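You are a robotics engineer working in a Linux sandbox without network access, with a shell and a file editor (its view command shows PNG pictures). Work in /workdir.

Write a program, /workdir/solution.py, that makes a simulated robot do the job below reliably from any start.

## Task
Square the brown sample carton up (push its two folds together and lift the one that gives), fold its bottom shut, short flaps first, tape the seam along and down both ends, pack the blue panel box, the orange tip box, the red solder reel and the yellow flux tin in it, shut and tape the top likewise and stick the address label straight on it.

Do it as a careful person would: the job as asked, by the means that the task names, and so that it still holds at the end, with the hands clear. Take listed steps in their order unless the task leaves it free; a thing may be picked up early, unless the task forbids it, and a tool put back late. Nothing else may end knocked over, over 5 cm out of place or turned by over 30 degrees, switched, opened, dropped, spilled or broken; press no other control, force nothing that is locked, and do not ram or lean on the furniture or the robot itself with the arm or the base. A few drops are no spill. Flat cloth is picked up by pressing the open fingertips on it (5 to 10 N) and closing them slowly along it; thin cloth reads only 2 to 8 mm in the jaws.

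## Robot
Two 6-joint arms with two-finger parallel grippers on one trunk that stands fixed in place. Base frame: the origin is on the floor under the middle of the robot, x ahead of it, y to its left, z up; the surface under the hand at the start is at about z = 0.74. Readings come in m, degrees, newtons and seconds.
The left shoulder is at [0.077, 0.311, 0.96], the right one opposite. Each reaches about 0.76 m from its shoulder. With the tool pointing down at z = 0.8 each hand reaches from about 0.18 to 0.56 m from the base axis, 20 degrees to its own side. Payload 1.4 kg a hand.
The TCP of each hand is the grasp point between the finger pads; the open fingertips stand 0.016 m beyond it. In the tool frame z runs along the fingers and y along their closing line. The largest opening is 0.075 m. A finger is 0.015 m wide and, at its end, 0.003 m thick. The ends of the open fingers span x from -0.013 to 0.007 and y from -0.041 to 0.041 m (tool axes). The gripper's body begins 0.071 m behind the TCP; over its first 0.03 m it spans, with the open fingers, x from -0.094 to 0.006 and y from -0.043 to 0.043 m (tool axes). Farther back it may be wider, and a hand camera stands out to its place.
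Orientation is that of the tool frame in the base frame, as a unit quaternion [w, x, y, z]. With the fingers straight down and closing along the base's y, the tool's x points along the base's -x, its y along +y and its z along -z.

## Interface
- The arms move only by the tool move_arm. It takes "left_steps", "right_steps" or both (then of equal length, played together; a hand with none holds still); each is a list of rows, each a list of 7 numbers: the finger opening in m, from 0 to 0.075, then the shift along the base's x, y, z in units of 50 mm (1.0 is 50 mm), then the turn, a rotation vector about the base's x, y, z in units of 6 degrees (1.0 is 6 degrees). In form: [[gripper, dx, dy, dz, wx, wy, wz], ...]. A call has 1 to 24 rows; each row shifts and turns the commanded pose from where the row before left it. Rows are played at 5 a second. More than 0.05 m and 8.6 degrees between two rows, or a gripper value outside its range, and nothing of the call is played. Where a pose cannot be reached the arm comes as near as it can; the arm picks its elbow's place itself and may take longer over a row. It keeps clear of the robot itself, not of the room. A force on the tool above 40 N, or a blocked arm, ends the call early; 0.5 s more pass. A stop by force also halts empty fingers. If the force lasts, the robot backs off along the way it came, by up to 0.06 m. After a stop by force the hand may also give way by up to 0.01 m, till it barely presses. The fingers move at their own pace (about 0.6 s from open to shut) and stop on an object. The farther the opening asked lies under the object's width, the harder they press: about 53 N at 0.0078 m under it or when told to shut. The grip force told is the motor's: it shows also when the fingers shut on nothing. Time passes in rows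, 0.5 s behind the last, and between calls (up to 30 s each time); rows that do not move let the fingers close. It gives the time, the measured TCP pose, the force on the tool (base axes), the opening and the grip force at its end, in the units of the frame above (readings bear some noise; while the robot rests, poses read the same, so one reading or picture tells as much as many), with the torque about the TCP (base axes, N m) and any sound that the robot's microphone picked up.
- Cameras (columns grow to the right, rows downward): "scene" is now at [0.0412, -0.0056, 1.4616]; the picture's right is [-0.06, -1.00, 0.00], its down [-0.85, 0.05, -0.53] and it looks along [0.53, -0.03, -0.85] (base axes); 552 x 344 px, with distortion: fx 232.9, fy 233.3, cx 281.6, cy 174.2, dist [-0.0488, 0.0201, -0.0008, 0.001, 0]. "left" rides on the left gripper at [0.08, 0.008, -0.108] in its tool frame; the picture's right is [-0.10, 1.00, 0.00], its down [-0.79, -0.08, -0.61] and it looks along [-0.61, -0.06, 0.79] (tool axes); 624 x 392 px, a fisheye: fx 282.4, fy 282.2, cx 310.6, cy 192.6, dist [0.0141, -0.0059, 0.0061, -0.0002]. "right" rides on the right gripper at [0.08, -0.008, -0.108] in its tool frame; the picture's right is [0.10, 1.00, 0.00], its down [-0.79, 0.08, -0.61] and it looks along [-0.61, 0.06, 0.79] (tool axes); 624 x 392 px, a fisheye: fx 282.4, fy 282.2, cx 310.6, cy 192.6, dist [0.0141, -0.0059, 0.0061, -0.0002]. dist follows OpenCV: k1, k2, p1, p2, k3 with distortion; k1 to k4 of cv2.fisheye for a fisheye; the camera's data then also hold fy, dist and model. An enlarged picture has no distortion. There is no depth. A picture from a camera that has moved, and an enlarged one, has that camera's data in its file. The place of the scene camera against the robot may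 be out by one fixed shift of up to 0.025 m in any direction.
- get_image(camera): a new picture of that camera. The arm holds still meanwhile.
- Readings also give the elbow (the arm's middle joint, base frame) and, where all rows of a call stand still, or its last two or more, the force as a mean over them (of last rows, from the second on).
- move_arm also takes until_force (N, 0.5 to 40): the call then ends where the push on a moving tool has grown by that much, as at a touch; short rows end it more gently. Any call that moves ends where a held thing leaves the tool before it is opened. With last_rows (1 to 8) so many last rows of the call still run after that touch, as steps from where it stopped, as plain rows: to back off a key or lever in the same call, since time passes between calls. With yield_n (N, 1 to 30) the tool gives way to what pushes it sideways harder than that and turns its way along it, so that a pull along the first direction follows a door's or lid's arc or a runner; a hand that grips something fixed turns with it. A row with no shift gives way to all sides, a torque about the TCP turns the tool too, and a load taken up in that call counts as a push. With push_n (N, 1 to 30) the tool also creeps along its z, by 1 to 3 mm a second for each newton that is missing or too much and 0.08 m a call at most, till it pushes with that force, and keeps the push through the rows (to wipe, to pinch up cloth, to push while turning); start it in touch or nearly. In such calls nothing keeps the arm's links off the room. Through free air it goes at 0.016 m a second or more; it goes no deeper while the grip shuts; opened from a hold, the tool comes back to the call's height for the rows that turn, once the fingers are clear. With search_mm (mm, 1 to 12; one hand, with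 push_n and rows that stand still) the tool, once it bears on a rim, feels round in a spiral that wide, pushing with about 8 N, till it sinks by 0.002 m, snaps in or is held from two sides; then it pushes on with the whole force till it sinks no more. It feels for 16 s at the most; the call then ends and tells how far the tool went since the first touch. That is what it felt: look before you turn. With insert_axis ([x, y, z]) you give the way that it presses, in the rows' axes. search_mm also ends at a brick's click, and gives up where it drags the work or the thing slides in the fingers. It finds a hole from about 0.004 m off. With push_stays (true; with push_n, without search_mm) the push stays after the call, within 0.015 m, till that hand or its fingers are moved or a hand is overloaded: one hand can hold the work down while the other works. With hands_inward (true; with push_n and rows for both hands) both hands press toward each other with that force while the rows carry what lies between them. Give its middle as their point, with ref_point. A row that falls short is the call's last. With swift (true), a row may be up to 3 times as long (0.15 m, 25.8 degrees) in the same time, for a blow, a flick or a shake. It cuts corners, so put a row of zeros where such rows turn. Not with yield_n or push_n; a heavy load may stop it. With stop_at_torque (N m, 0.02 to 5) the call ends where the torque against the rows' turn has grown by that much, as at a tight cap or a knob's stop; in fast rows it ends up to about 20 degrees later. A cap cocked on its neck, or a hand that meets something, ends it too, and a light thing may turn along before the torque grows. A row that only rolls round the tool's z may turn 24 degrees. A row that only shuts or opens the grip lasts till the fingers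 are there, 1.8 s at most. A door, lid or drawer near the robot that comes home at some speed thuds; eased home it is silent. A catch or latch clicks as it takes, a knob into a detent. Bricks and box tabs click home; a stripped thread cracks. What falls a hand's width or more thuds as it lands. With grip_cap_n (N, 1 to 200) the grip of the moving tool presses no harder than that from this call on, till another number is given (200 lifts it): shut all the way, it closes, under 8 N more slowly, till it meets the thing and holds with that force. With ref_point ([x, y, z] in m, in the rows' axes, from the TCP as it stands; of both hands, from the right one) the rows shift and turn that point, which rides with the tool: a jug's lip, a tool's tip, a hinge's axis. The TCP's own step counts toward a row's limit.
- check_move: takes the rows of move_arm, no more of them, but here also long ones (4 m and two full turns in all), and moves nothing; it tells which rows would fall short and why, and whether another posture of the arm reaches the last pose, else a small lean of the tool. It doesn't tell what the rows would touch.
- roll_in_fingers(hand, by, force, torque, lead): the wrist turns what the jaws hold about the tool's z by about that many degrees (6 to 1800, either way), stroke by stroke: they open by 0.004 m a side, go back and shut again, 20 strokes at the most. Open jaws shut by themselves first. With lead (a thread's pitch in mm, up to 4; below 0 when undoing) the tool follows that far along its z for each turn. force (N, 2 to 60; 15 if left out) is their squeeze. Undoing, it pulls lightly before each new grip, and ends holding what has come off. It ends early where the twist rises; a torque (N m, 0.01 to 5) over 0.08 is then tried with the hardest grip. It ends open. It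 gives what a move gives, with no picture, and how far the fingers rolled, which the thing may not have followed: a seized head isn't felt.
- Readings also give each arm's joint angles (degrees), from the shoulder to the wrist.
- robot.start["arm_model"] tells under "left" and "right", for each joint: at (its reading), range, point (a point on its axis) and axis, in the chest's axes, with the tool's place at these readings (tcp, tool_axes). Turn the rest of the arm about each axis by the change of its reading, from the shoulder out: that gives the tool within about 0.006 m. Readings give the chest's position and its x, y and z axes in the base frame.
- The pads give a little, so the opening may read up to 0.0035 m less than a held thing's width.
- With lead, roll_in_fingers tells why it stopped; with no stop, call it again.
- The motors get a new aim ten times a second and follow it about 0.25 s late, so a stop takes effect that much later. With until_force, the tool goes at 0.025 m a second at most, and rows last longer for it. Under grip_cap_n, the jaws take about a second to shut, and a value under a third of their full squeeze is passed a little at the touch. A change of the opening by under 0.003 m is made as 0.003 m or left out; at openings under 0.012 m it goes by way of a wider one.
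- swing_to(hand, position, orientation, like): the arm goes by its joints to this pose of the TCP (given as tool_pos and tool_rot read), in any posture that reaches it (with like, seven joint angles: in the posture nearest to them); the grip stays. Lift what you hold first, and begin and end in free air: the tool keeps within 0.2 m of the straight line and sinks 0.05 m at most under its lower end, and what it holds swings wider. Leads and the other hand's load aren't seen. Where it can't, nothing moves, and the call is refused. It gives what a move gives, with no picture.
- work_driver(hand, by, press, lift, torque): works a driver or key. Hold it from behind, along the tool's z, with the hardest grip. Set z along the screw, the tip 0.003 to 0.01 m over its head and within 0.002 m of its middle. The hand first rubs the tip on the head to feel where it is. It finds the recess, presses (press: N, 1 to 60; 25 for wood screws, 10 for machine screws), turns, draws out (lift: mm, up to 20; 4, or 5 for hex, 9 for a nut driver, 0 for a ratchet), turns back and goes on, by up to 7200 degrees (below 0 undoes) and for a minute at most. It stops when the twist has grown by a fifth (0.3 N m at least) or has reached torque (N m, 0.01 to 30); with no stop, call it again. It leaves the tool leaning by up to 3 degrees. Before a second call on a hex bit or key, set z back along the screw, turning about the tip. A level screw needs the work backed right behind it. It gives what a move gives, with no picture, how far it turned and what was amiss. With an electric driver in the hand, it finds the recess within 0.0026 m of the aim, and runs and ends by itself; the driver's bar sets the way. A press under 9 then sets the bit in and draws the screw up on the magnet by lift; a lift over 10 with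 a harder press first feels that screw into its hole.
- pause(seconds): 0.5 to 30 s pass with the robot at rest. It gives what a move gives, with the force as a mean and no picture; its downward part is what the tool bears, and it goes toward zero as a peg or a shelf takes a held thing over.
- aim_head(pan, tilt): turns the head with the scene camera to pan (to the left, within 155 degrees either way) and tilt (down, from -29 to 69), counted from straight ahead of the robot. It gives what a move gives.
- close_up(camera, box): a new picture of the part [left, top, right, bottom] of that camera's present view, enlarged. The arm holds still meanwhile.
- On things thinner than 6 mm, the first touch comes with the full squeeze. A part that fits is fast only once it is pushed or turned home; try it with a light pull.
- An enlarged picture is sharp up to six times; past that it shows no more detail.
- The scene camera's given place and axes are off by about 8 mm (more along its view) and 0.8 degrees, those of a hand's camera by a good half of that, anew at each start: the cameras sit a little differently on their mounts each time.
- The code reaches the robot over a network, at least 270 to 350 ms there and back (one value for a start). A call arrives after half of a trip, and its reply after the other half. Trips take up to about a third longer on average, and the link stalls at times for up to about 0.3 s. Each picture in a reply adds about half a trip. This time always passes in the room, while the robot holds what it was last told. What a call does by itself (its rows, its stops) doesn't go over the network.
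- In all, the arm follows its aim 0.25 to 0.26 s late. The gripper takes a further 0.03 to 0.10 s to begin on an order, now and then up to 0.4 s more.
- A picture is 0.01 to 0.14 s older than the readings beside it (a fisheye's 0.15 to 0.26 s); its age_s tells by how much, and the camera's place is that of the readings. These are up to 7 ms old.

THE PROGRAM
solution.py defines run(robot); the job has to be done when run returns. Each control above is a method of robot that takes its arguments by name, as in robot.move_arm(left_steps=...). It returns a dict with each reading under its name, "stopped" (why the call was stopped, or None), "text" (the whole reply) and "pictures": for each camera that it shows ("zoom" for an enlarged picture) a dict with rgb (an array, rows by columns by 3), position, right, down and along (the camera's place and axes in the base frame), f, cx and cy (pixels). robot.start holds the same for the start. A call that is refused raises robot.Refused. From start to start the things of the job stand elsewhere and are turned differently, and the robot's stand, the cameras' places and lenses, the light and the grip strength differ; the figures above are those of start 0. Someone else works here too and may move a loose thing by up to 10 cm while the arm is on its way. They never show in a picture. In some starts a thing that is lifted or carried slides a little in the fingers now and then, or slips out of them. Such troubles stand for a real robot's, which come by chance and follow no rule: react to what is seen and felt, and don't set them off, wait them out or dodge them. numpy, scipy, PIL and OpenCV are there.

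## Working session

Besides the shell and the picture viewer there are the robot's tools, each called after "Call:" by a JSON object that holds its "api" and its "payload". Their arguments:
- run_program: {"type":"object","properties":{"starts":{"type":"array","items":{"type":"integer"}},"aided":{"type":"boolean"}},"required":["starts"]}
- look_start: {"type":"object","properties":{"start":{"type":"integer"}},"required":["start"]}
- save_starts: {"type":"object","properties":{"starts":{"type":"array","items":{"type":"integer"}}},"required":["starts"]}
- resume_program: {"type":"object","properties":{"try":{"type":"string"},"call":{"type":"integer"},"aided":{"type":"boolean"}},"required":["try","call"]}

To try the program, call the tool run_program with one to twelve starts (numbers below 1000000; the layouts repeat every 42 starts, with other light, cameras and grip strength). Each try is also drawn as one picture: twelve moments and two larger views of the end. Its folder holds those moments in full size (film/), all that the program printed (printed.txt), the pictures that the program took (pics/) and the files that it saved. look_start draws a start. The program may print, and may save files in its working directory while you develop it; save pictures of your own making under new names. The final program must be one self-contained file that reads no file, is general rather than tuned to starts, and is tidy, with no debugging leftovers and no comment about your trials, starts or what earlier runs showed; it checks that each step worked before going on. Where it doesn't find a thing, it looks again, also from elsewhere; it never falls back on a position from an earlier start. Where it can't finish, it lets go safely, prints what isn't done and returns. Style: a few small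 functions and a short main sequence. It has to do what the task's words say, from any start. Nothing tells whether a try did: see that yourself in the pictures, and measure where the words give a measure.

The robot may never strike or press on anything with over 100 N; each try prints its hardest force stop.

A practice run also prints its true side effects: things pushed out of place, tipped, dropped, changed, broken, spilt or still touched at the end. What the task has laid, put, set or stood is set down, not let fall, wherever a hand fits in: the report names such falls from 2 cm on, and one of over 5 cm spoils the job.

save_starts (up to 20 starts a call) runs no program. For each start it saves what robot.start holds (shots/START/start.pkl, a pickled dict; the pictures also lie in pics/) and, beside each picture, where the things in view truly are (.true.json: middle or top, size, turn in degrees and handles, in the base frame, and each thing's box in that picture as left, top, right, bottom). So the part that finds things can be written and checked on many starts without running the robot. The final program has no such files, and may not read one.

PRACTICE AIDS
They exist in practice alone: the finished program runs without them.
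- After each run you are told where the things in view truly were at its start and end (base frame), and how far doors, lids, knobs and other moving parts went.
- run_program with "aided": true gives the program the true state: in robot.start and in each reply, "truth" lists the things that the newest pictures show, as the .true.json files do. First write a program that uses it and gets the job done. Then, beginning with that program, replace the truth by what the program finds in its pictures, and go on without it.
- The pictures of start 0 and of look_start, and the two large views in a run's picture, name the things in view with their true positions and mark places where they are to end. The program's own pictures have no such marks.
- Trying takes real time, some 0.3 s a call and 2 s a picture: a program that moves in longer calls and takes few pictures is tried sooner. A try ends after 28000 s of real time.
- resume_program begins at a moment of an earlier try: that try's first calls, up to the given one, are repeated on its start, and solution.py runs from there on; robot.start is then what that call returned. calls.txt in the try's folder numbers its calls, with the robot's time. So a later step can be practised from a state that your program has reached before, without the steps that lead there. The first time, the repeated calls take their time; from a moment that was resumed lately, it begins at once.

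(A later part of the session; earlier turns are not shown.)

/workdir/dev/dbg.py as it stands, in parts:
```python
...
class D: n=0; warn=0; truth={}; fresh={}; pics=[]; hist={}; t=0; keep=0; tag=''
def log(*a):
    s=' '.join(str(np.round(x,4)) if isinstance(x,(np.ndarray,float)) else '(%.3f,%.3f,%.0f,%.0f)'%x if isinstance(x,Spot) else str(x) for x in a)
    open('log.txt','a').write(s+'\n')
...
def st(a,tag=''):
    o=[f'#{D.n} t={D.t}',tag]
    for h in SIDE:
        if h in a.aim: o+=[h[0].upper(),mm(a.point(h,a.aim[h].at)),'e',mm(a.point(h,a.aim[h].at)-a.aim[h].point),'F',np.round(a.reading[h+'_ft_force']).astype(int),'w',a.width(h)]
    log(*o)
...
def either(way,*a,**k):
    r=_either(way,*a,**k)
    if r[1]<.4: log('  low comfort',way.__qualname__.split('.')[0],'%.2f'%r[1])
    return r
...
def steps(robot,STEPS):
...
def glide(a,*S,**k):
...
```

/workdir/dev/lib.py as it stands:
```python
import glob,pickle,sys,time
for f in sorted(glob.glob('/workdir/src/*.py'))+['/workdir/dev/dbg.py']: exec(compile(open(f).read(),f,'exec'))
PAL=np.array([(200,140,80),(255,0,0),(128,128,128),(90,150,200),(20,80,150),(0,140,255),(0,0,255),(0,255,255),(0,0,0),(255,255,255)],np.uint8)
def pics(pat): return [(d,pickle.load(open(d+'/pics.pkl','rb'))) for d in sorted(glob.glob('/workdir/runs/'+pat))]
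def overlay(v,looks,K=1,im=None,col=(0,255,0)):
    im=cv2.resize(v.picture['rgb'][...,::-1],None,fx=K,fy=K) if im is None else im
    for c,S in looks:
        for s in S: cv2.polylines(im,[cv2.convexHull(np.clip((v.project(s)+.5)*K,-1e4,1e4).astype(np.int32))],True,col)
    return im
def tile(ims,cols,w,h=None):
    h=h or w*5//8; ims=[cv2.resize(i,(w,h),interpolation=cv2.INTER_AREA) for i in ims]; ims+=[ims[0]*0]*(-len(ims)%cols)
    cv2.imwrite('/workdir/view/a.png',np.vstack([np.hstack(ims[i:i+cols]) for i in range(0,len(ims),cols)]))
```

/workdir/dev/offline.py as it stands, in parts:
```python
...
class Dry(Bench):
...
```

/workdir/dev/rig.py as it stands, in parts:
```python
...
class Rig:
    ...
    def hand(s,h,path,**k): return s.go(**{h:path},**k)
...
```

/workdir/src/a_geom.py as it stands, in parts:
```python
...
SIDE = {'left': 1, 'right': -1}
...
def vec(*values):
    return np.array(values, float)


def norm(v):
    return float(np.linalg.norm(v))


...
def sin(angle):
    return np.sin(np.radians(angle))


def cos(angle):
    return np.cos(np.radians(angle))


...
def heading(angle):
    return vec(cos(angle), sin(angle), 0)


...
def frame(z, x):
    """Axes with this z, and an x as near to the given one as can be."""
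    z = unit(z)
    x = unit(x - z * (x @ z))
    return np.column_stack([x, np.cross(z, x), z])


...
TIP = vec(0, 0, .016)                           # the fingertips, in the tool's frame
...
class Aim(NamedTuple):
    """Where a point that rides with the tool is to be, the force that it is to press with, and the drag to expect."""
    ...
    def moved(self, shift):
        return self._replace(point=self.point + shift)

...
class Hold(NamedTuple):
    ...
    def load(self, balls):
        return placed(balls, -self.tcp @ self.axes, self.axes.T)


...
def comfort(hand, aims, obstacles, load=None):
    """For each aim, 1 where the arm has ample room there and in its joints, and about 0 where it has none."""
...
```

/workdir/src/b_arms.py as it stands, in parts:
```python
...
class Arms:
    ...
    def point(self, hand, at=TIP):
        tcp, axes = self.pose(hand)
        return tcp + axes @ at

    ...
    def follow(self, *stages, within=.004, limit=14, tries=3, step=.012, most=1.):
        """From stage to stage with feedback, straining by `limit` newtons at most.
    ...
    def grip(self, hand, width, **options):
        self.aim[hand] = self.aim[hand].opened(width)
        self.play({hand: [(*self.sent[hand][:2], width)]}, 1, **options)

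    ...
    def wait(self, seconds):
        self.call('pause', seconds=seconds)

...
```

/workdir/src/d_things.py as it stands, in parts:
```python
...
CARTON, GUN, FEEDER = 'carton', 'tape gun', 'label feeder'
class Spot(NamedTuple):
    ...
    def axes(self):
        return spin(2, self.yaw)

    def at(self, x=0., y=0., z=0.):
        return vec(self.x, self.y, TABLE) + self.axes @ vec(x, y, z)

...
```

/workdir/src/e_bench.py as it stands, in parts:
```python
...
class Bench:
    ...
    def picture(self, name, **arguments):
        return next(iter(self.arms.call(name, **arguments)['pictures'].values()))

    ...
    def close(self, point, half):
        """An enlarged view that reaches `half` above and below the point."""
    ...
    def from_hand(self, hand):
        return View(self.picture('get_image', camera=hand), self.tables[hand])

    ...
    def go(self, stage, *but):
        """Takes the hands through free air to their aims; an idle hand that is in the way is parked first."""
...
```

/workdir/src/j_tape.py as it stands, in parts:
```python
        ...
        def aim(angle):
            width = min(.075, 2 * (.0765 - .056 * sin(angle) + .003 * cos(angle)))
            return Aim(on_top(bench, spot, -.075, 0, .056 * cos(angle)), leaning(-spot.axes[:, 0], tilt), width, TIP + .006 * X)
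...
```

View /workdir/view/t.png

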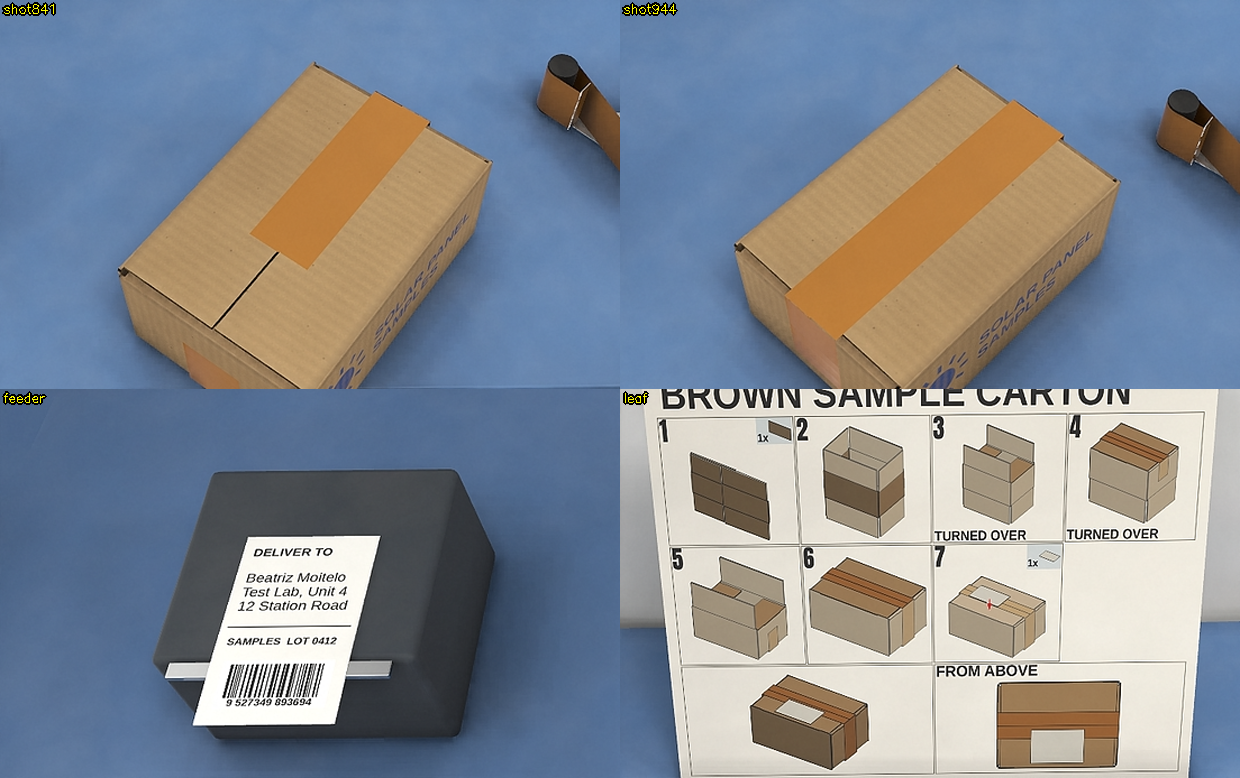

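```bash
cd /workdir && sed -n '/^def frame/,/^STIFFNESS/p' src/a_geom.py && sed -n '/^def hand_balls/,$p' src/a_geom.py && sed -n '/^class Spot/,/^class Item/p;/^class Feeder/,/^class Flat/p' src/d_things.py
```

```text
def frame(z, x):
    """Axes with this z, and an x as near to the given one as can be."""
    z = unit(z)
    x = unit(x - z * (x @ z))
    return np.column_stack([x, np.cross(z, x), z])


def leaning(x, tilt=0, toward=None, lean=0):
    """A tool that points down, its camera on side x; the tip is tilted away from x, and leant toward a side."""
    axes = rot(np.cross(Z, x), tilt) @ frame(-Z, x)
    return axes if toward is None else rot(np.cross(toward, Z), lean) @ axes


class Box(NamedTuple):
    middle: np.ndarray
    half: np.ndarray
    axes: np.ndarray = np.eye(3)

    def corners(self):
        signs = np.array([[i, j, k] for i in (-1, 1) for j in (-1, 1) for k in (-1, 1)])
        return self.middle + (signs * self.half) @ self.axes.T

    def gap(self, balls):
        """Distance from the box of each ball (x, y, z, radius); below 0 where they overlap."""
        out = np.abs((balls[..., :3] - self.middle) @ self.axes) - self.half
        return np.linalg.norm(np.maximum(out, 0), axis=-1) + np.minimum(out.max(-1), 0) - balls[..., 3]


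def beads(a, b, radius, count):
    return np.c_[np.linspace(a, b, count), np.broadcast_to(radius, count)]


def placed(balls, origin, axes):
    centres = np.einsum('...ij,nj->...ni', axes, balls[:, :3]) + origin[..., None, :]
    return np.concatenate([centres, np.broadcast_to(balls[:, 3:], (*centres.shape[:-1], 1))], -1)


# ---------------------------------------------------------------- the arms' build

LOW = vec(-148, -88, 16, -88, 2, -118)
HIGH = vec(173, 118, 175, 88, 178, 118)
STIFFNESS = vec(80, 80, 80, 10, 10, 10)         # N m per radian
def hand_balls(width):
    """The gripper and its camera as balls, in the tool's frame."""
    parts = [beads((-.044, 0, -.11), (-.044, 0, -.166), .04, 3), beads((0, 0, -.135), (.07, 0, -.128), .01, 4),
             vec(.091, 0, -.122, .02)]
    thick = np.linspace(.003, .013, 7)
    for s in (1, -1):
        y = s * width / 2
        parts += [beads((.004, y + s * .002, .013), (-.005, y + s * .013, -.06), thick, 7),
                  beads((-.005, y + s * .002, .013), (-.08, y + s * .013, -.06), thick, 7),
                  beads((-.012, s * .025, -.088), (-.076, s * .025, -.088), .02, 4)]
    return np.vstack(parts)


def arm_balls(hand, q, tool_balls):
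    """An arm with the balls that ride on its tool, at joint angles q."""
    tcp, axes, (shoulder, elbow, crook, pitch, wrist, motor) = forward(hand, q)
    centres = np.concatenate([np.linspace(shoulder, elbow, 6, axis=-2)[..., 2:, :],
                              np.linspace(crook, pitch, 7, axis=-2), np.stack([wrist, motor], -2)], -2)
    links = np.concatenate([centres, np.full((*centres.shape[:-1], 1), .046)], -1)
    return np.concatenate([links, placed(tool_balls, tcp, axes)], -2)


def comfort(hand, aims, obstacles, load=None):
    """For each aim, 1 where the arm has ample room there and in its joints, and about 0 where it has none."""
    q = inverse(hand, np.array([aim.tcp for aim in aims]), np.array([aim.axes for aim in aims]))
    tool = hand_balls(aims[0].grip)
    need = np.minimum(.2 * (TIP[2] - tool[:, 2]), .022)
    if load is not None:
        tool, need = np.vstack([tool, load]), np.r_[need, np.full(len(load), .012)]
    balls = arm_balls(hand, q, tool)
    need = np.r_[np.full(balls.shape[1] - len(need), .03), need]
    room = np.min([(box.gap(balls) + .004) / (need + .004) for box in obstacles + TRUNK], (0, 2))
    return np.minimum(np.minimum(room, 1), np.minimum(q - LOW, HIGH - q).min(-1) / 14)


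def easiest(hand, way, obstacles, *ranges, load=None):
    """The style for which way(hand, *style), a list of aims, is most comfortable, and its score.

    A style has one value from each range, whose first values are preferred.
    """
    styles = list(product(*ranges))
    aims = [aim for style in styles for aim in way(hand, *style)]
    scores = comfort(hand, aims, obstacles, load).reshape(len(styles), -1).min(1)
    scores -= .03 * np.sum(list(product(*(range(len(values)) for values in ranges))), 1)
    return styles[scores.argmax()], scores.max()


def either(way, obstacles, *ranges, hands=SIDE, load=None):
    """The easiest way of any one hand as stages ({hand: aim}), and its score."""
    best = {hand: easiest(hand, way, obstacles, *ranges, load=load) for hand in hands}
    hand = max(best, key=lambda hand: best[hand][1])
    return [{hand: aim} for aim in way(hand, *best[hand][0])], best[hand][1]


def together(way, obstacles, *ranges):
    """The easiest ways of both hands as stages ({hand: aim}), the worse score, and their styles."""
    styles, scores = zip(*(easiest(hand, way, obstacles, *ranges) for hand in SIDE))
    ways = [way(hand, *style) for hand, style in zip(SIDE, styles)]
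    return [dict(zip(SIDE, aims)) for aims in zip(*ways)], min(scores), dict(zip(SIDE, styles))
class Spot(NamedTuple):
    """Where a thing stands on the table, how it is turned, and how far the carton's creases are bent."""
    x: float
    y: float
    yaw: float
    bend: float = 0.

    @property
    def axes(self):
        return spin(2, self.yaw)

    def at(self, x=0., y=0., z=0.):
        return vec(self.x, self.y, TABLE) + self.axes @ vec(x, y, z)

    def shifted(self, x=0., y=0., turn=0.):
        return Spot(*self.at(x, y)[:2], self.yaw + turn, self.bend)

    def toward(self, other, part):
        return Spot(*(vec(*self) + part * (vec(*other) - self)))

    def apart(self, other):
        """How far a point a hand's width from the middle is from its place in the other spot."""
        return norm(self.at() - other.at()) + .1 * abs(np.radians(self.yaw - other.yaw))

    def box(self, x, y, z):
        """The box over these three ranges of the thing's own axes."""
        low, high = np.transpose([x, y, z])
        return Box(self.at(*(low + high) / 2), (high - low) / 2, self.axes)

    def block(self, length, width, height):
        return self.box((-length / 2, length / 2), (-width / 2, width / 2), (0, height))

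    def drum(self, radius, heights, x=0., y=0.):
        rim = spin(2, np.arange(0, 360, 20))[..., 0] * radius
        return np.vstack([self.at(x, y, z) + rim for z in heights])


class Item(NamedTuple):
class Feeder:
    """The label hangs over its edge toward -y."""
    colour, size, period, bends = 'dark', (.12, .118, .075), 360, ()

    def boxes(self, spot):
        return [spot.block(*self.size), spot.box((-.031, .031), (-.083, 0), (.07, .076))]

    def looks(self, spot):
        return [('white', [spot.box((-.031, .031), (-.083, .017), (.074, .075)).corners()]),
                ('dark', [spot.box((-.059, .059), (-.05, .059), (0, .075)).corners()])]


class Flat:
```

```bash
cd /workdir && cat src/e_bench.py
```

```text
PARKED = {hand: Aim(vec(.25, .4 * s, .99), leaning(heading(-160 * s))) for hand, s in SIDE.items()}


class Bench:
    """What is known of the table and the things on it."""

    def __init__(self, arms):
        self.arms = arms
        self.fix = np.zeros(6)
        self.kinds = {GUN: Gun(), CARTON: Flat(), FEEDER: Feeder(), **ITEMS}
        self.spots = {}
        self.furniture = [Box(vec(.5, 0, .72), vec(.5, 1, .1)), Box(vec(.85, 0, .9), vec(.25, .35, .15)),
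                          Box(vec(.5, .75, 1), vec(1, .2, 1))]
        self.park()
        arms.call('aim_head', pan=0, tilt=55)
        self.tables = {camera: table_colour(self.picture('get_image', camera=camera)) for camera in ('scene', *SIDE)}
        self.wide()

    def picture(self, name, **arguments):
        return next(iter(self.arms.call(name, **arguments)['pictures'].values()))

    def wide(self):
        self.whole = View(self.picture('get_image', camera='scene'), self.tables['scene'], self.fix)
        return self.whole

    def close(self, point, half):
        """An enlarged view that reaches `half` above and below the point."""
        size = self.whole.colour.shape[::-1]
        half = vec(1.4, 1) * half * self.whole.matrix[0, 0] / ((point - self.whole.origin) @ self.whole.axes[:, 2])
        middle = np.clip(self.whole.project(point), half, size - half)
        box = [int(edge) for edge in (*(middle - half), *(middle + half))]
        self.detail = View(self.picture('close_up', camera='scene', box=box), self.tables['scene'], self.fix)
        return self.detail

    def from_hand(self, hand):
        return View(self.picture('get_image', camera=hand), self.tables[hand])

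    def things(self, *but):
        return [box for name, spot in self.spots.items() if name not in but for box in self.kinds[name].boxes(spot)]

    def obstacles(self, *but):
        return self.furniture + self.things(*but)

    def go(self, stage, *but):
        """Takes the hands through free air to their aims; an idle hand that is in the way is parked first."""
        def apart(hand):
            return arms.apart(hand, joints(hand, stage[hand]), stage[hand].grip)

        arms, obstacles = self.arms, self.obstacles(*but)
        idle = set(SIDE) - set(arms.load)
        for hand in sorted(stage, key=apart, reverse=True):
            if OTHER[hand] in idle and (apart(hand) < .04 or arms.plan(hand, stage[hand], obstacles) is None):
                arms.travel(OTHER[hand], PARKED[OTHER[hand]], obstacles)
            arms.travel(hand, stage[hand], obstacles)
            idle.discard(hand)

    def park(self, *hands):
        self.go({hand: PARKED[hand] for hand in hands or set(SIDE) - set(self.arms.load)})

    def calibrate(self):
        """Corrects the scene camera's pose by where it sees the fingertips."""
        sightings = []
        for pair in (((.28, .12, .86), (.5, -.1, .86)), ((.5, .1, .86), (.28, -.12, .86)),
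                     ((.38, .05, .86), (.44, -.28, .86)), ((.38, .07, .97), (.38, -.07, .97)),
                     ((.5, .2, .89), (.38, -.03, .86))):
            self.go({hand: Aim(vec(*point), leaning(-X, 15, -SIDE[hand] * Y, 35)) for hand, point in zip(SIDE, pair)})
            view = self.close(np.mean(pair, 0), .18)
            for hand, s in SIDE.items():
                tcp, axes = self.arms.pose(hand)
                sightings.append((view, tcp + vec(.002, .007 * s, 0), axes))     # a leaning hand droops
        self.fix, agreeing = camera_fix(sightings)
        self.park()
        if agreeing < 6:
            raise Trouble('the scene camera does not see the fingertips')

    def survey(self):
        """Finds the table's edges, the board at its back, the wall beside it, and all things."""
        top = self.wide().blobs('table', TABLE)[0]
        (self.near, self.right), (far, self.left) = np.percentile(top[:, :2], (.2, 99.8), axis=0)
        self.near += .005
        self.back = far - .21
        self.furniture = [Box(vec(self.near + .35, 0, TABLE - .1), vec(.36, 1, .1)),
                          Box(vec(far, (self.left + self.right) / 2, .9), vec(.21, .24, .16)),
                          Box(vec(.5, self.left + .22, 1), vec(1, .2, 1))]
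        for name in self.kinds:
            self.find(name)

    def hiding(self, name):
        """The outlines of what else is known to stand about."""
        return [self.furniture[1].corners(), TRUNK[0].corners()] * (name != CARTON) + [
            solid for other, spot in self.spots.items() if other != name and self.kinds[other].size[2] > .01
            for _, solids in self.kinds[other].looks(spot) for solid in solids]

    def patches(self, name, view):
        """The places on the table where the view shows the thing's colour."""
        kind = self.kinds[name]
        middles = [np.median(patch, 0) for patch in view.blobs(kind.colour, TABLE + .7 * kind.size[2], self.hiding(name))]
        return [Spot(x, y, 0) for x, y, _ in middles if self.near < x < self.back + .1 and self.right < y < self.left][:4]

    def match(self, name, view, guesses):
        """The spot near one of the guesses where the view shows this thing, or None."""
        kind, hiding = self.kinds[name], [] if view.fisheye else self.hiding(name)
        guesses = guesses + [guess._replace(bend=bend) for guess in guesses for bend in kind.bends]
        moves = [(.002, 0, 0, 0), (0, .002, 0, 0), *[(0, 0, .2 / kind.size[0], 0)] * bool(kind.period),
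                 *[(0, 0, 0, 2), (*.005 * heading(guesses[0].yaw)[:2], 0, 2)] * bool(kind.bends)]

        def spot_of(values):
            return Spot(*values[:3], np.clip(values[3], min(kind.bends, default=0), max(kind.bends, default=0)))

        spot = spot_of(view.fit(lambda values: kind.looks(spot_of(values)), guesses, np.array(moves), hiding))
        shares = [[view.share(solids, colours, hiding) for colours in (own, 'table')]
                  for own, solids in kind.looks(spot) if kind.colour in own]
        self.misfit = view.misfit(kind.looks(spot), hiding + [self.furniture[1].corners()])
        return spot if all(own > .2 and own > 2 * table for own, table in shares) and self.misfit < .25 else None

    def search(self, name, view):
        """Where the thing is in this view, however it is turned, or None."""
        last = self.spots.get(name, Spot(0, 0, -90))
        guesses = [Spot(place.x, place.y, last.yaw + turn - self.kinds[name].period / 2, last.bend)
                   for place in self.patches(name, view) for turn in range(0, self.kinds[name].period + 1, 15)]
        return self.match(name, view, guesses) if guesses else None

    def close_on(self, name, spot):
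        size = self.kinds[name].size
        return self.close(spot.at(z=size[2] / 2), .06 + .45 * max(size))

    def sightings(self, name):
        """Tries where the thing was, then all over the table, then again with the arms out of the way."""
        if name in self.spots:
            yield self.match(name, self.close_on(name, self.spots[name]), [self.spots[name]])
            self.wide()
        for _ in range(2):
            for place in self.patches(name, self.whole):
                yield self.search(name, self.close_on(name, place))
            self.park()
            self.wide()

    def find(self, name):
        spot = next(filter(None, self.sightings(name)), None)
        if spot is None:
            raise Trouble('the %s is nowhere to be seen' % name)
        self.spots[name] = spot
        return spot

    def approach(self, name, plan):
        """Goes to the first stage of plan(spot), afresh if the thing has moved by then. Returns the other stages."""
        for _ in range(4):
            spot = self.spots[name]
            stages = plan(spot)
            self.go(stages[0])
            if self.find(name).apart(spot) < .012:
                self.go({hand: aim for hand, aim in stages[0].items() if self.arms.aim[hand] is not aim})
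                return stages[1:]
        raise Trouble('the %s does not stay in one place' % name)

    def holds(self, spot):
        """Whether the spot is well on the table."""
        return self.near + .06 < spot.x and self.right + .05 < spot.y < self.left - .06

    def room(self, points, *but):
        """How far the points are from the nearest thing."""
        balls = np.c_[points, np.zeros(len(points))]
        return min(box.gap(balls).min() for box in self.furniture[1:] + self.things(*but))


def drag(bench, name, top, shift, press):
    """A fingertip presses on the thing's own point `top`, and slides the thing along the table."""
    def plan(spot):
        def way(hand, lean, turn):
            out = outward(hand, spot.at())
            aim = touching(spot.at(*top), leaning(spin(2, turn) @ -out, 0, out, lean), -Z)
            return [aim.moved(.05 * Z), aim.moved(.012 * Z), aim.pressing(-press * Z),
                    aim.moved(shift).pressing(-press * Z, .6 * press * unit(shift)),
                    aim.moved(shift).pressing(-press / 3 * Z), aim.moved(shift + .05 * Z)]
        return either(way, bench.obstacles(name), (15, 30, 42, 54, 66), (0, 45, -45))[0]

    near, *stages = bench.approach(name, plan)
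    bench.arms.follow(near, within=.003)
    bench.arms.stroke(*stages)
    x, y, *rest = bench.spots[name]
    bench.spots[name] = Spot(x + shift[0], y + shift[1], *rest)
    bench.find(name)
```

```bash
cd /workdir && cat > /tmp/l.py <<'E'
exec(open('/workdir/dev/offline.py').read())
def pinch(point,d,dip,side,w=.02):
    z=cos(dip)*d-sin(dip)*Z
    return Aim(point,frame(z,side*np.cross(Z,d)),w,vec(0,0,.008))
for n in range(20):
    b=Dry(n); f=b.spots[FEEDER]; p=f.at(0,-.073,.075); o='%2d (%.2f,%.2f) %4.0f '%(n,p[0],p[1],f.yaw+90)
    for hand,turn in(('left',0),('right',0),('right',45),('right',90),('left',-45),('left',-90),('left',90)):
        d=heading(f.yaw+90+turn); o+=' %s%d:'%(hand[0],turn)
        for dip in(0,15,30,45,60,75):
            c=max(comfort(hand,[pinch(p,d,dip,s),pinch(p-.03*d,d,dip,s)],b.furniture).min() for s in(1,-1))
            o+=str(int(np.clip(c,0,.99)*10)) if c>0 else '.'
    print(o)
E
python3 /tmp/l.py
```

```text
 0 (0.28,0.31)  -13  l0:....49 r0:...... r45:...... r90:..057. l-45:....29 l-90:..3999 l90:.0..59
 1 (0.41,0.34)    0  l0:...999 r0:...... r45:699... r90:596... l-45:.99999 l-90:...999 l90:..9999
 2 (0.40,0.29)   -6  l0:...899 r0:...... r45:8998.. r90:9995.. l-45:.99999 l-90:...999 l90:..8999
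 3 (0.36,0.34)    0  l0:...299 r0:...... r45:2489.. r90:8985.. l-45:.48999 l-90:..2999 l90:.19999
 4 (0.41,0.28)    0  l0:...899 r0:...... r45:9999.. r90:9981.. l-45:.99999 l-90:..5999 l90:..0999
 5 (0.44,0.31)   -2  l0:..4999 r0:...... r45:799... r90:696... l-45:.99999 l-90:...799 l90:..3999
 6 (0.27,0.38)  -32  l0:....27 r0:...... r45:...... r90:...... l-45:...758 l-90:...599 l90:....27
 7 (0.31,0.23)    0  l0:....89 r0:...... r45:....57 r90:599993 l-45:....59 l-90:.69999 l90:..1999
 8 (0.20,0.34)    2  l0:...... r0:...... r45:...... r90:...... l-45:...... l-90:..4627 l90:....27
 9 (0.31,0.28)    0  l0:....49 r0:...... r45:....5. r90:99995. l-45:....59 l-90:.29999 l90:.18999
10 (0.36,0.28)    0  l0:...199 r0:...... r45:24899. r90:79992. l-45:.48999 l-90:.29999 l90:..5999
11 (0.41,0.28)    0  l0:...899 r0:...... r45:9999.. r90:9981.. l-45:.99999 l-90:..5999 l90:..0999
12 (0.20,0.24)   10  l0:...... r0:...... r45:...... r90:....27 l-45:...... l-90:....27 l90:....27
13 (0.36,0.37)   -4  l0:...899 r0:...... r45:.38... r90:499... l-45:.05999 l-90:...599 l90:.99999
14 (0.33,0.18)   11  l0:...199 r0:....9. r45:..1699 r90:79999. l-45:...399 l-90:.99999 l90:...199
15 (0.19,0.36)   -2  l0:...... r0:...... r45:...... r90:...... l-45:...... l-90:...977 l90:....27
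16 (0.24,0.33)   -2  l0:...... r0:...... r45:...... r90:...... l-45:....27 l-90:..8227 l90:....27
17 (0.36,0.34)    0  l0:...299 r0:...... r45:2489.. r90:8985.. l-45:.48999 l-90:..2999 l90:.19999
18 (0.31,0.25)   -8  l0:....59 r0:...... r45:....40 r90:399991 l-45:....69 l-90:.09999 l90:.17999
19 (0.26,0.34)   -8  l0:.....3 r0:...... r45:...... r90:...... l-45:.....7 l-90:....48 l90:....27
```

```bash
cd /workdir && cat > dev/x5.py <<'E'
def lab(b,tag,hand=None):
    p=b.spots[FEEDER].at(0,-.08,.075) if hand is None else b.arms.point(hand)
    b.close(p,.075); cv2.imwrite('l%d_%s.png'%(D.n,tag),b.detail.picture['rgb'][...,::-1]); st(b.arms,tag)
    log('    ',[(k[:14],t.get('centre'),t.get('yaw'),t.get('tilt'),t.get('size')) for k,t in D.fresh.items() if 'label' in k])
def pinch(point,d,dip,side,w):
    return Aim(point,frame(cos(dip)*d-sin(dip)*Z,side*np.cross(Z,d)),w,TIP)
def exp(b):
    a=b.arms; f=b.spots[FEEDER]
    key=min({(.48,.335):0,(.47,.285):1,(.48,.28):2,(.51,.31):3}.items(),key=lambda e:norm(vec(*e[0])-f[:2]))[1]
    hand,turn,dip,x,y=[('left',0,45,0,-.066),('left',-90,45,-.012,-.074),('right',90,5,.012,-.074),('left',0,70,0,-.066)][key]
    log('exp',key,hand,turn,dip); d=heading(f.yaw+90+turn); p=f.at(x,y,.075); out=-f.axes[:,1]
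    def way(hand,s):
        A=pinch(p,d,dip,s,.03); return [A.moved(-.04*d+.05*Z),A.moved(-.04*d),A]
    S,c=either(way,b.furniture,(1,-1) if not turn else (int(np.sign(np.cross(Z,d)@-out)),),hands=[hand]); log(c)
    b.go(S[0]); a.follow(*S[1:],within=.002,limit=8); lab(b,'at')
    v=b.from_hand(hand); cv2.imwrite('h%d.png'%D.n,v.picture['rgb'][...,::-1])
    a.grip(hand,0); a.wait(.6); lab(b,'shut')
    A=a.aim[hand]
    for k,(s,u) in enumerate(((.02,.005),(.06,.02),(.09,.08))):
        a.glide({hand:A.moved(s*out+u*Z)},step=.006); lab(b,'pull%d'%k)
    v=b.from_hand(hand); cv2.imwrite('h%d.png'%D.n,v.picture['rgb'][...,::-1])
    for dp in (45,10):
        B=pinch(vec(.42,0,.93),X if dp==45 else heading(-SIDE[hand]*70),dp,1,0); B=max([B,pinch(B.point,X if dp==45 else heading(-SIDE[hand]*70),dp,-1,0)],key=lambda A:comfort(hand,[A],b.furniture)[0])
        b.go({hand:B}); lab(b,'show',hand)
def run(robot):
    steps(robot,[('lab',exp)])
E
dev/mk dev/dbg.py dev/x5.py; python3 - <<'E'
import json
for s in (1,2,4,5):
    for t in json.load(open(f'/workdir/shots/{s}/pics/000_scene.true.json'))['things']:
        if 'label' in t['name']: print(s,t)
E
```

```text
17:53:57
1 {'name': 'address label', 'centre': [0.448, 0.335, 0.815], 'size': [0.062, 0.1, 0.0], 'yaw': -90.0, 'tilt': 0, 'foot_top_z': [0.814, 0.816], 'box': [124, 236, 160, 274]}
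1 {'name': 'label feeder', 'centre': [0.481, 0.335, 0.777], 'size': [0.12, 0.118, 0.075], 'yaw': -90.0, 'tilt': 0, 'foot_top_z': [0.74, 0.815], 'box': [117, 223, 180, 275]}
2 {'name': 'address label', 'centre': [0.445, 0.285, 0.815], 'size': [0.062, 0.1, 0.0], 'yaw': -96.0, 'tilt': 0, 'foot_top_z': [0.814, 0.816], 'box': [138, 195, 170, 230]}
2 {'name': 'label feeder', 'centre': [0.477, 0.282, 0.777], 'size': [0.12, 0.118, 0.075], 'yaw': -96.0, 'tilt': 0, 'foot_top_z': [0.74, 0.815], 'box': [131, 183, 191, 230]}
4 {'name': 'address label', 'centre': [0.448, 0.285, 0.815], 'size': [0.062, 0.1, 0.0], 'yaw': -90.0, 'tilt': 0, 'foot_top_z': [0.814, 0.816], 'box': [143, 204, 171, 240]}
4 {'name': 'label feeder', 'centre': [0.481, 0.285, 0.777], 'size': [0.12, 0.118, 0.075], 'yaw': -90.0, 'tilt': 0, 'foot_top_z': [0.74, 0.815], 'box': [134, 191, 189, 242]}
5 {'name': 'address label', 'centre': [0.48, 0.309, 0.815], 'size': [0.062, 0.1, 0.0], 'yaw': -92.0, 'tilt': 0, 'foot_top_z': [0.814, 0.816], 'box': [183, 123, 209, 149]}
5 {'name': 'label feeder', 'centre': [0.513, 0.308, 0.777], 'size': [0.12, 0.118, 0.075], 'yaw': -92.0, 'tilt': 0, 'foot_top_z': [0.74, 0.815], 'box': [178, 114, 224, 153]}
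```

```bash
cd /workdir && sed -i 's/key=min(.*/key=min({(.481,.335):0,(.477,.282):1,(.513,.308):2}.items(),key=lambda e:norm(vec(*e[0])-f[:2]))[1]; key=3 if key==1 and f.yaw>-93 else key/' dev/x5.py && dev/mk dev/dbg.py dev/x5.py
```

```text
17:54:06
```

Call:
{"api": "run_program", "payload": {"starts": [1,2,4,5], "aided": true}}

```text
start 1: the program ran to its end; ended at 92 s after 53 calls; force stops 0; side effects: so label is still touched; picture: runs/097_start1/film.png
truly, at the start (base frame, m): blue panel box middle [0.692, 0.183, 0.759], turned -10.0 degrees; brown sample carton inside top [0.463, 0.144, 0.818], turned -92.0 degrees; orange tip box middle [0.599, -0.431, 0.752], turned -138.0 degrees; red solder reel middle [0.619, 0.311, 0.756], turned 157.0 degrees; yellow flux tin middle [0.443, -0.392, 0.755], turned 170.0 degrees; address label middle [0.448, 0.335, 0.815], turned -90.0 degrees; brown sample carton back bottom flap middle [0.414, -0.005, 0.751], turned to 0.0 degrees (shut 90.0, open 0.0); brown sample carton back wall middle [0.501, -0.007, 0.751], turned to 178.0 degrees (shut 90.0, open 0.0); brown sample carton front bottom flap middle [0.419, 0.145, 0.742], turned to 0.0 degrees (shut 90.0, open 0.0); brown sample carton left bottom flap middle [0.424, 0.18, 0.748], turned to 0.0 degrees (shut 90.0, open 0.0); label feeder middle [0.481, 0.335, 0.777], turned -90.0 degrees; brown sample carton back top flap middle [0.587, -0.01, 0.751], turned to 0.0 degrees (shut 90.0, open 0.0); red tape gun middle [0.519, -0.256, 0.769], turned 10.0 degrees; brown sample carton left wall middle [0.506, 0.178, 0.748], turned to 2.0 degrees (shut 90.0, open 0.0); brown sample carton front top flap middle [0.592, 0.14, 0.742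], turned to 0.0 degrees (shut 90.0, open 0.0)
truly, at the end (base frame, m): brown sample carton middle [0.505, 0.143, 0.742], turned -92.0 degrees; blue panel box middle [0.692, 0.183, 0.759], turned -10.0 degrees; brown sample carton inside top [0.463, 0.144, 0.818], turned -92.0 degrees; orange tip box middle [0.599, -0.431, 0.752], turned -138.0 degrees; red solder reel middle [0.619, 0.311, 0.756], turned 157.0 degrees; yellow flux tin middle [0.443, -0.392, 0.755], turned 170.0 degrees; address label middle [0.427, -0.04, 0.915], turned 20.0 degrees; brown sample carton back bottom flap middle [0.414, -0.005, 0.751], turned to 0.0 degrees (shut 90.0, open 0.0); brown sample carton right bottom flap middle [0.417, -0.04, 0.744], turned to -0.0 degrees (shut 90.0, open 0.0); brown sample carton back wall middle [0.501, -0.007, 0.751], turned to 178.0 degrees (shut 90.0, open 0.0); brown sample carton right wall middle [0.5, -0.043, 0.744], turned to 2.0 degrees (shut 90.0, open 0.0); brown sample carton front bottom flap middle [0.419, 0.145, 0.742], turned to 0.0 degrees (shut 90.0, open 0.0); brown sample carton left bottom flap middle [0.424, 0.18, 0.748], turned to 0.0 degrees (shut 90.0, open 0.0); brown sample carton back top flap middle [0.587, -0.01, 0.751], turned to 0.0 degrees (shut 90.0, open 0.0); brown sample carton left wall middle [0.506, 0.178, 0.748], turned to 2.0 degrees (shut 90.0, open 0.0); brown sample carton front top flap middle [0.592, 0.14, 0.742], turned to 0.0 degrees (shut 90.0, open 0.0)
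truly, parts that move: brown sample carton back bottom flap turns from 90 (shut) to 0 (open) degrees: 0 at the start, 0 to 0 on the way, 0 at the end; brown sample carton back wall turns from 90 (shut) to 0 (open) degrees: 178 at the start, 178 to 178 on the way, 178 at the end; brown sample carton front bottom flap turns from 90 (shut) to 0 (open) degrees: 0 at the start, 0 to 0 on the way, 0 at the end; brown sample carton left bottom flap turns from 90 (shut) to 0 (open) degrees: 0 at the start, 0 to 0 on the way, 0 at the end; brown sample carton back top flap turns from 90 (shut) to 0 (open) degrees: 0 at the start, 0 to 0 on the way, 0 at the end; brown sample carton left wall turns from 90 (shut) to 0 (open) degrees: 2 at the start, 2 to 2 on the way, 2 at the end; brown sample carton front top flap turns from 90 (shut) to 0 (open) degrees: 0 at the start, 0 to 0 on the way, 0 at the end; brown sample carton right wall turns from 90 (shut) to 0 (open) degrees: 2 at the start, 2 to 2 on the way, 2 at the end

start 2: the program ran to its end; ended at 91 s after 57 calls; force stops 0; side effects: none; picture: runs/097_start2/film.png
truly, at the start (base frame, m): blue panel box middle [0.688, 0.23, 0.759], turned 129.0 degrees; brown sample carton inside top [0.448, 0.078, 0.818], turned -108.0 degrees; orange tip box middle [0.605, -0.501, 0.752], turned 126.0 degrees; red solder reel middle [0.488, 0.402, 0.756], turned -18.0 degrees; yellow flux tin middle [0.416, -0.482, 0.755], turned -78.0 degrees; address label middle [0.445, 0.285, 0.815], turned -96.0 degrees; label feeder middle [0.477, 0.282, 0.777], turned -96.0 degrees; brown sample carton left bottom flap middle [0.42, 0.124, 0.748], turned to 0.0 degrees (shut 90.0, open 0.0); brown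 sample carton front bottom flap middle [0.406, 0.091, 0.742], turned to 0.0 degrees (shut 90.0, open 0.0); brown sample carton back bottom flap middle [0.36, -0.052, 0.751], turned to 0.0 degrees (shut 90.0, open 0.0); brown sample carton left wall middle [0.499, 0.099, 0.748], turned to 2.0 degrees (shut 90.0, open 0.0); brown sample carton back wall middle [0.443, -0.078, 0.751], turned to 178.0 degrees (shut 90.0, open 0.0); brown sample carton left top flap middle [0.577, 0.074, 0.748], turned to 0.0 degrees (shut 90.0, open 0.0); brown sample carton front top flap middle [0.57, 0.039, 0.742], turned to 0.0 degrees (shut 90.0, open 0.0); brown sample carton back top flap middle [0.525, -0.104, 0.751], turned to 0.0 degrees (shut 90.0, open 0.0); red tape gun middle [0.469, -0.306, 0.769], turned 10.0 degrees
truly, at the end (base frame, m): brown sample carton middle [0.488, 0.065, 0.742], turned -108.0 degrees; blue panel box middle [0.688, 0.23, 0.759], turned 129.0 degrees; brown sample carton inside top [0.448, 0.078, 0.818], turned -108.0 degrees; orange tip box middle [0.605, -0.501, 0.752], turned 126.0 degrees; red solder reel middle [0.488, 0.402, 0.756], turned -18.0 degrees; yellow flux tin middle [0.416, -0.482, 0.755], turned -78.0 degrees; address label middle [0.444, 0.285, 0.815], turned -96.0 degrees; brown sample carton front bottom flap middle [0.406, 0.091, 0.742], turned to 0.0 degrees (shut 90.0, open 0.0); brown sample carton back bottom flap middle [0.36, -0.052, 0.751], turned to 0.0 degrees (shut 90.0, open 0.0); brown sample carton back wall middle [0.443, -0.078, 0.751], turned to 178.0 degrees (shut 90.0, open 0.0); brown sample carton left bottom flap middle [0.42, 0.124, 0.748], turned to 0.0 degrees (shut 90.0, open 0.0); brown sample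 carton left wall middle [0.499, 0.099, 0.748], turned to 2.0 degrees (shut 90.0, open 0.0); brown sample carton right bottom flap middle [0.353, -0.086, 0.744], turned to -0.0 degrees (shut 90.0, open 0.0); brown sample carton right wall middle [0.432, -0.111, 0.744], turned to 2.0 degrees (shut 90.0, open 0.0); brown sample carton front top flap middle [0.57, 0.039, 0.742], turned to 0.0 degrees (shut 90.0, open 0.0); brown sample carton back top flap middle [0.525, -0.104, 0.751], turned to 0.0 degrees (shut 90.0, open 0.0)
truly, parts that move: brown sample carton left bottom flap turns from 90 (shut) to 0 (open) degrees: 0 at the start, 0 to 0 on the way, 0 at the end; brown sample carton front bottom flap turns from 90 (shut) to 0 (open) degrees: 0 at the start, 0 to 0 on the way, 0 at the end; brown sample carton back bottom flap turns from 90 (shut) to 0 (open) degrees: 0 at the start, 0 to 0 on the way, 0 at the end; brown sample carton left wall turns from 90 (shut) to 0 (open) degrees: 2 at the start, 2 to 2 on the way, 2 at the end; brown sample carton back wall turns from 90 (shut) to 0 (open) degrees: 178 at the start, 178 to 178 on the way, 178 at the end; brown sample carton left top flap turns from 90 (shut) to 0 (open) degrees: 0 at the start, 0 to 0 on the way, 0 at the end; brown sample carton front top flap turns from 90 (shut) to 0 (open) degrees: 0 at the start, 0 to 0 on the way, 0 at the end; brown sample carton back top flap turns from 90 (shut) to 0 (open) degrees: 0 at the start, 0 to 0 on the way, 0 at the end

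start 4: the program ran to its end; ended at 80 s after 53 calls; force stops 0; side effects: none; picture: runs/097_start4/film.png
truly, at the start (base frame, m): brown sample carton middle [0.51, 0.05, 0.742], turned -90.0 degrees; blue panel box middle [0.633, 0.26, 0.759], turned -102.0 degrees; brown sample carton inside top [0.468, 0.05, 0.818], turned -90.0 degrees; orange tip box middle [0.666, -0.494, 0.752], turned 159.0 degrees; red solder reel middle [0.644, 0.4, 0.756], turned 17.0 degrees; yellow flux tin middle [0.73, -0.236, 0.755], turned 110.0 degrees; address label middle [0.448, 0.285, 0.815], turned -90.0 degrees; red tape gun middle [0.519, -0.306, 0.769], turned 10.0 degrees; label feeder middle [0.481, 0.285, 0.777], turned -90.0 degrees; brown sample carton right bottom flap middle [0.428, -0.135, 0.744], turned to -0.0 degrees (shut 90.0, open 0.0); brown sample carton back bottom flap middle [0.424, -0.1, 0.751], turned to 0.0 degrees (shut 90.0, open 0.0)
truly, at the end (base frame, m): brown sample carton middle [0.51, 0.05, 0.742], turned -90.0 degrees; blue panel box middle [0.633, 0.26, 0.759], turned -102.0 degrees; brown sample carton inside top [0.468, 0.05, 0.818], turned -90.0 degrees; orange tip box middle [0.666, -0.494, 0.752], turned 159.0 degrees; red solder reel middle [0.644, 0.4, 0.756], turned 17.0 degrees; yellow flux tin middle [0.73, -0.236, 0.755], turned 110.0 degrees; address label middle [0.448, 0.285, 0.815], turned -90.0 degrees; brown sample carton front bottom flap middle [0.424, 0.05, 0.742], turned to 0.0 degrees (shut 90.0, open 0.0); brown sample carton left bottom flap middle [0.428, 0.085, 0.748], turned to 0.0 degrees (shut 90.0, open 0.0); brown sample carton back bottom flap middle [0.424, -0.1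, 0.751], turned to 0.0 degrees (shut 90.0, open 0.0); brown sample carton left wall middle [0.51, 0.085, 0.748], turned to 2.0 degrees (shut 90.0, open 0.0); brown sample carton back wall middle [0.51, -0.1, 0.751], turned to 178.0 degrees (shut 90.0, open 0.0); brown sample carton right bottom flap middle [0.428, -0.135, 0.744], turned to -0.0 degrees (shut 90.0, open 0.0); brown sample carton left top flap middle [0.592, 0.085, 0.748], turned to 0.0 degrees (shut 90.0, open 0.0); brown sample carton front top flap middle [0.596, 0.05, 0.742], turned to 0.0 degrees (shut 90.0, open 0.0); brown sample carton back top flap middle [0.596, -0.1, 0.751], turned to 0.0 degrees (shut 90.0, open 0.0)
truly, parts that move: brown sample carton right bottom flap turns from 90 (shut) to 0 (open) degrees: -0 at the start, -0 to -0 on the way, -0 at the end; brown sample carton back bottom flap turns from 90 (shut) to 0 (open) degrees: 0 at the start, 0 to 0 on the way, 0 at the end; brown sample carton left bottom flap turns from 90 (shut) to 0 (open) degrees: 0 at the start, 0 to 0 on the way, 0 at the end; brown sample carton back wall turns from 90 (shut) to 0 (open) degrees: 178 at the start, 178 to 178 on the way, 178 at the end; brown sample carton right wall turns from 90 (shut) to 0 (open) degrees: 2 at the start, 2 to 2 on the way, 2 at the end; brown sample carton back top flap turns from 90 (shut) to 0 (open) degrees: 0 at the start, 0 to 0 on the way, 0 at the end; brown sample carton front bottom flap turns from 90 (shut) to 0 (open) degrees: 0 at the start, 0 to 0 on the way, 0 at the end; brown sample carton front top flap turns from 90 (shut) to 0 (open) degrees: 0 at the start, 0 to 0 on the way, 0 at the end

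start 5: the program ran to its end; ended at 93 s after 57 calls; force stops 0; side effects: none; picture: runs/097_start5/film.png
truly, at the start (base frame, m): brown sample carton middle [0.47, 0.089, 0.742], turned -92.0 degrees; blue panel box middle [0.661, 0.413, 0.759], turned 131.0 degrees; brown sample carton inside top [0.428, 0.09, 0.818], turned -92.0 degrees; orange tip box middle [0.612, -0.452, 0.752], turned 57.0 degrees; red solder reel middle [0.686, 0.068, 0.756], turned -16.0 degrees; yellow flux tin middle [0.412, -0.435, 0.755], turned 71.0 degrees; address label middle [0.48, 0.309, 0.815], turned -92.0 degrees; red tape gun middle [0.469, -0.256, 0.769], turned 10.0 degrees; label feeder middle [0.513, 0.308, 0.777], turned -92.0 degrees
truly, at the end (base frame, m): brown sample carton middle [0.47, 0.089, 0.742], turned -92.0 degrees; blue panel box middle [0.661, 0.413, 0.759], turned 131.0 degrees; brown sample carton inside top [0.428, 0.09, 0.818], turned -92.0 degrees; orange tip box middle [0.612, -0.452, 0.752], turned 57.0 degrees; red solder reel middle [0.686, 0.068, 0.756], turned -16.0 degrees; yellow flux tin middle [0.412, -0.435, 0.755], turned 71.0 degrees; address label middle [0.485, 0.32, 0.815], turned -95.0 degrees; brown sample carton back wall middle [0.464, -0.061, 0.751], turned to 178.0 degrees (shut 90.0, open 0.0); brown sample carton back bottom flap middle [0.377, -0.057, 0.751], turned to 0.0 degrees (shut 90.0, open 0.0); brown sample carton front bottom flap middle [0.384, 0.092, 0.742], turned to 0.0 degrees (shut 90.0, open 0.0); brown sample carton back top flap middle [0.55, -0.065, 0.751], turned to 0.0 degrees (shut 90.0, open 0.0); brown sample carton left wall middle [0.471, 0.124, 0.748],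 turned to 2.0 degrees (shut 90.0, open 0.0); brown sample carton left bottom flap middle [0.389, 0.127, 0.748], turned to 0.0 degrees (shut 90.0, open 0.0); brown sample carton front top flap middle [0.556, 0.085, 0.742], turned to 0.0 degrees (shut 90.0, open 0.0); brown sample carton left top flap middle [0.554, 0.12, 0.748], turned to 0.0 degrees (shut 90.0, open 0.0); red tape gun middle [0.469, -0.256, 0.769], turned 10.0 degrees
truly, parts that move: brown sample carton left bottom flap turns from 90 (shut) to 0 (open) degrees: 0 at the start, 0 to 0 on the way, 0 at the end; brown sample carton front bottom flap turns from 90 (shut) to 0 (open) degrees: 0 at the start, 0 to 0 on the way, 0 at the end; brown sample carton left wall turns from 90 (shut) to 0 (open) degrees: 2 at the start, 2 to 2 on the way, 2 at the end; brown sample carton right bottom flap turns from 90 (shut) to 0 (open) degrees: -0 at the start, -0 to -0 on the way, -0 at the end; brown sample carton back bottom flap turns from 90 (shut) to 0 (open) degrees: 0 at the start, 0 to 0 on the way, 0 at the end; brown sample carton right wall turns from 90 (shut) to 0 (open) degrees: 2 at the start, 2 to 2 on the way, 2 at the end; brown sample carton back wall turns from 90 (shut) to 0 (open) degrees: 178 at the start, 178 to 178 on the way, 178 at the end; brown sample carton back top flap turns from 90 (shut) to 0 (open) degrees: 0 at the start, 0 to 0 on the way, 0 at the end
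```

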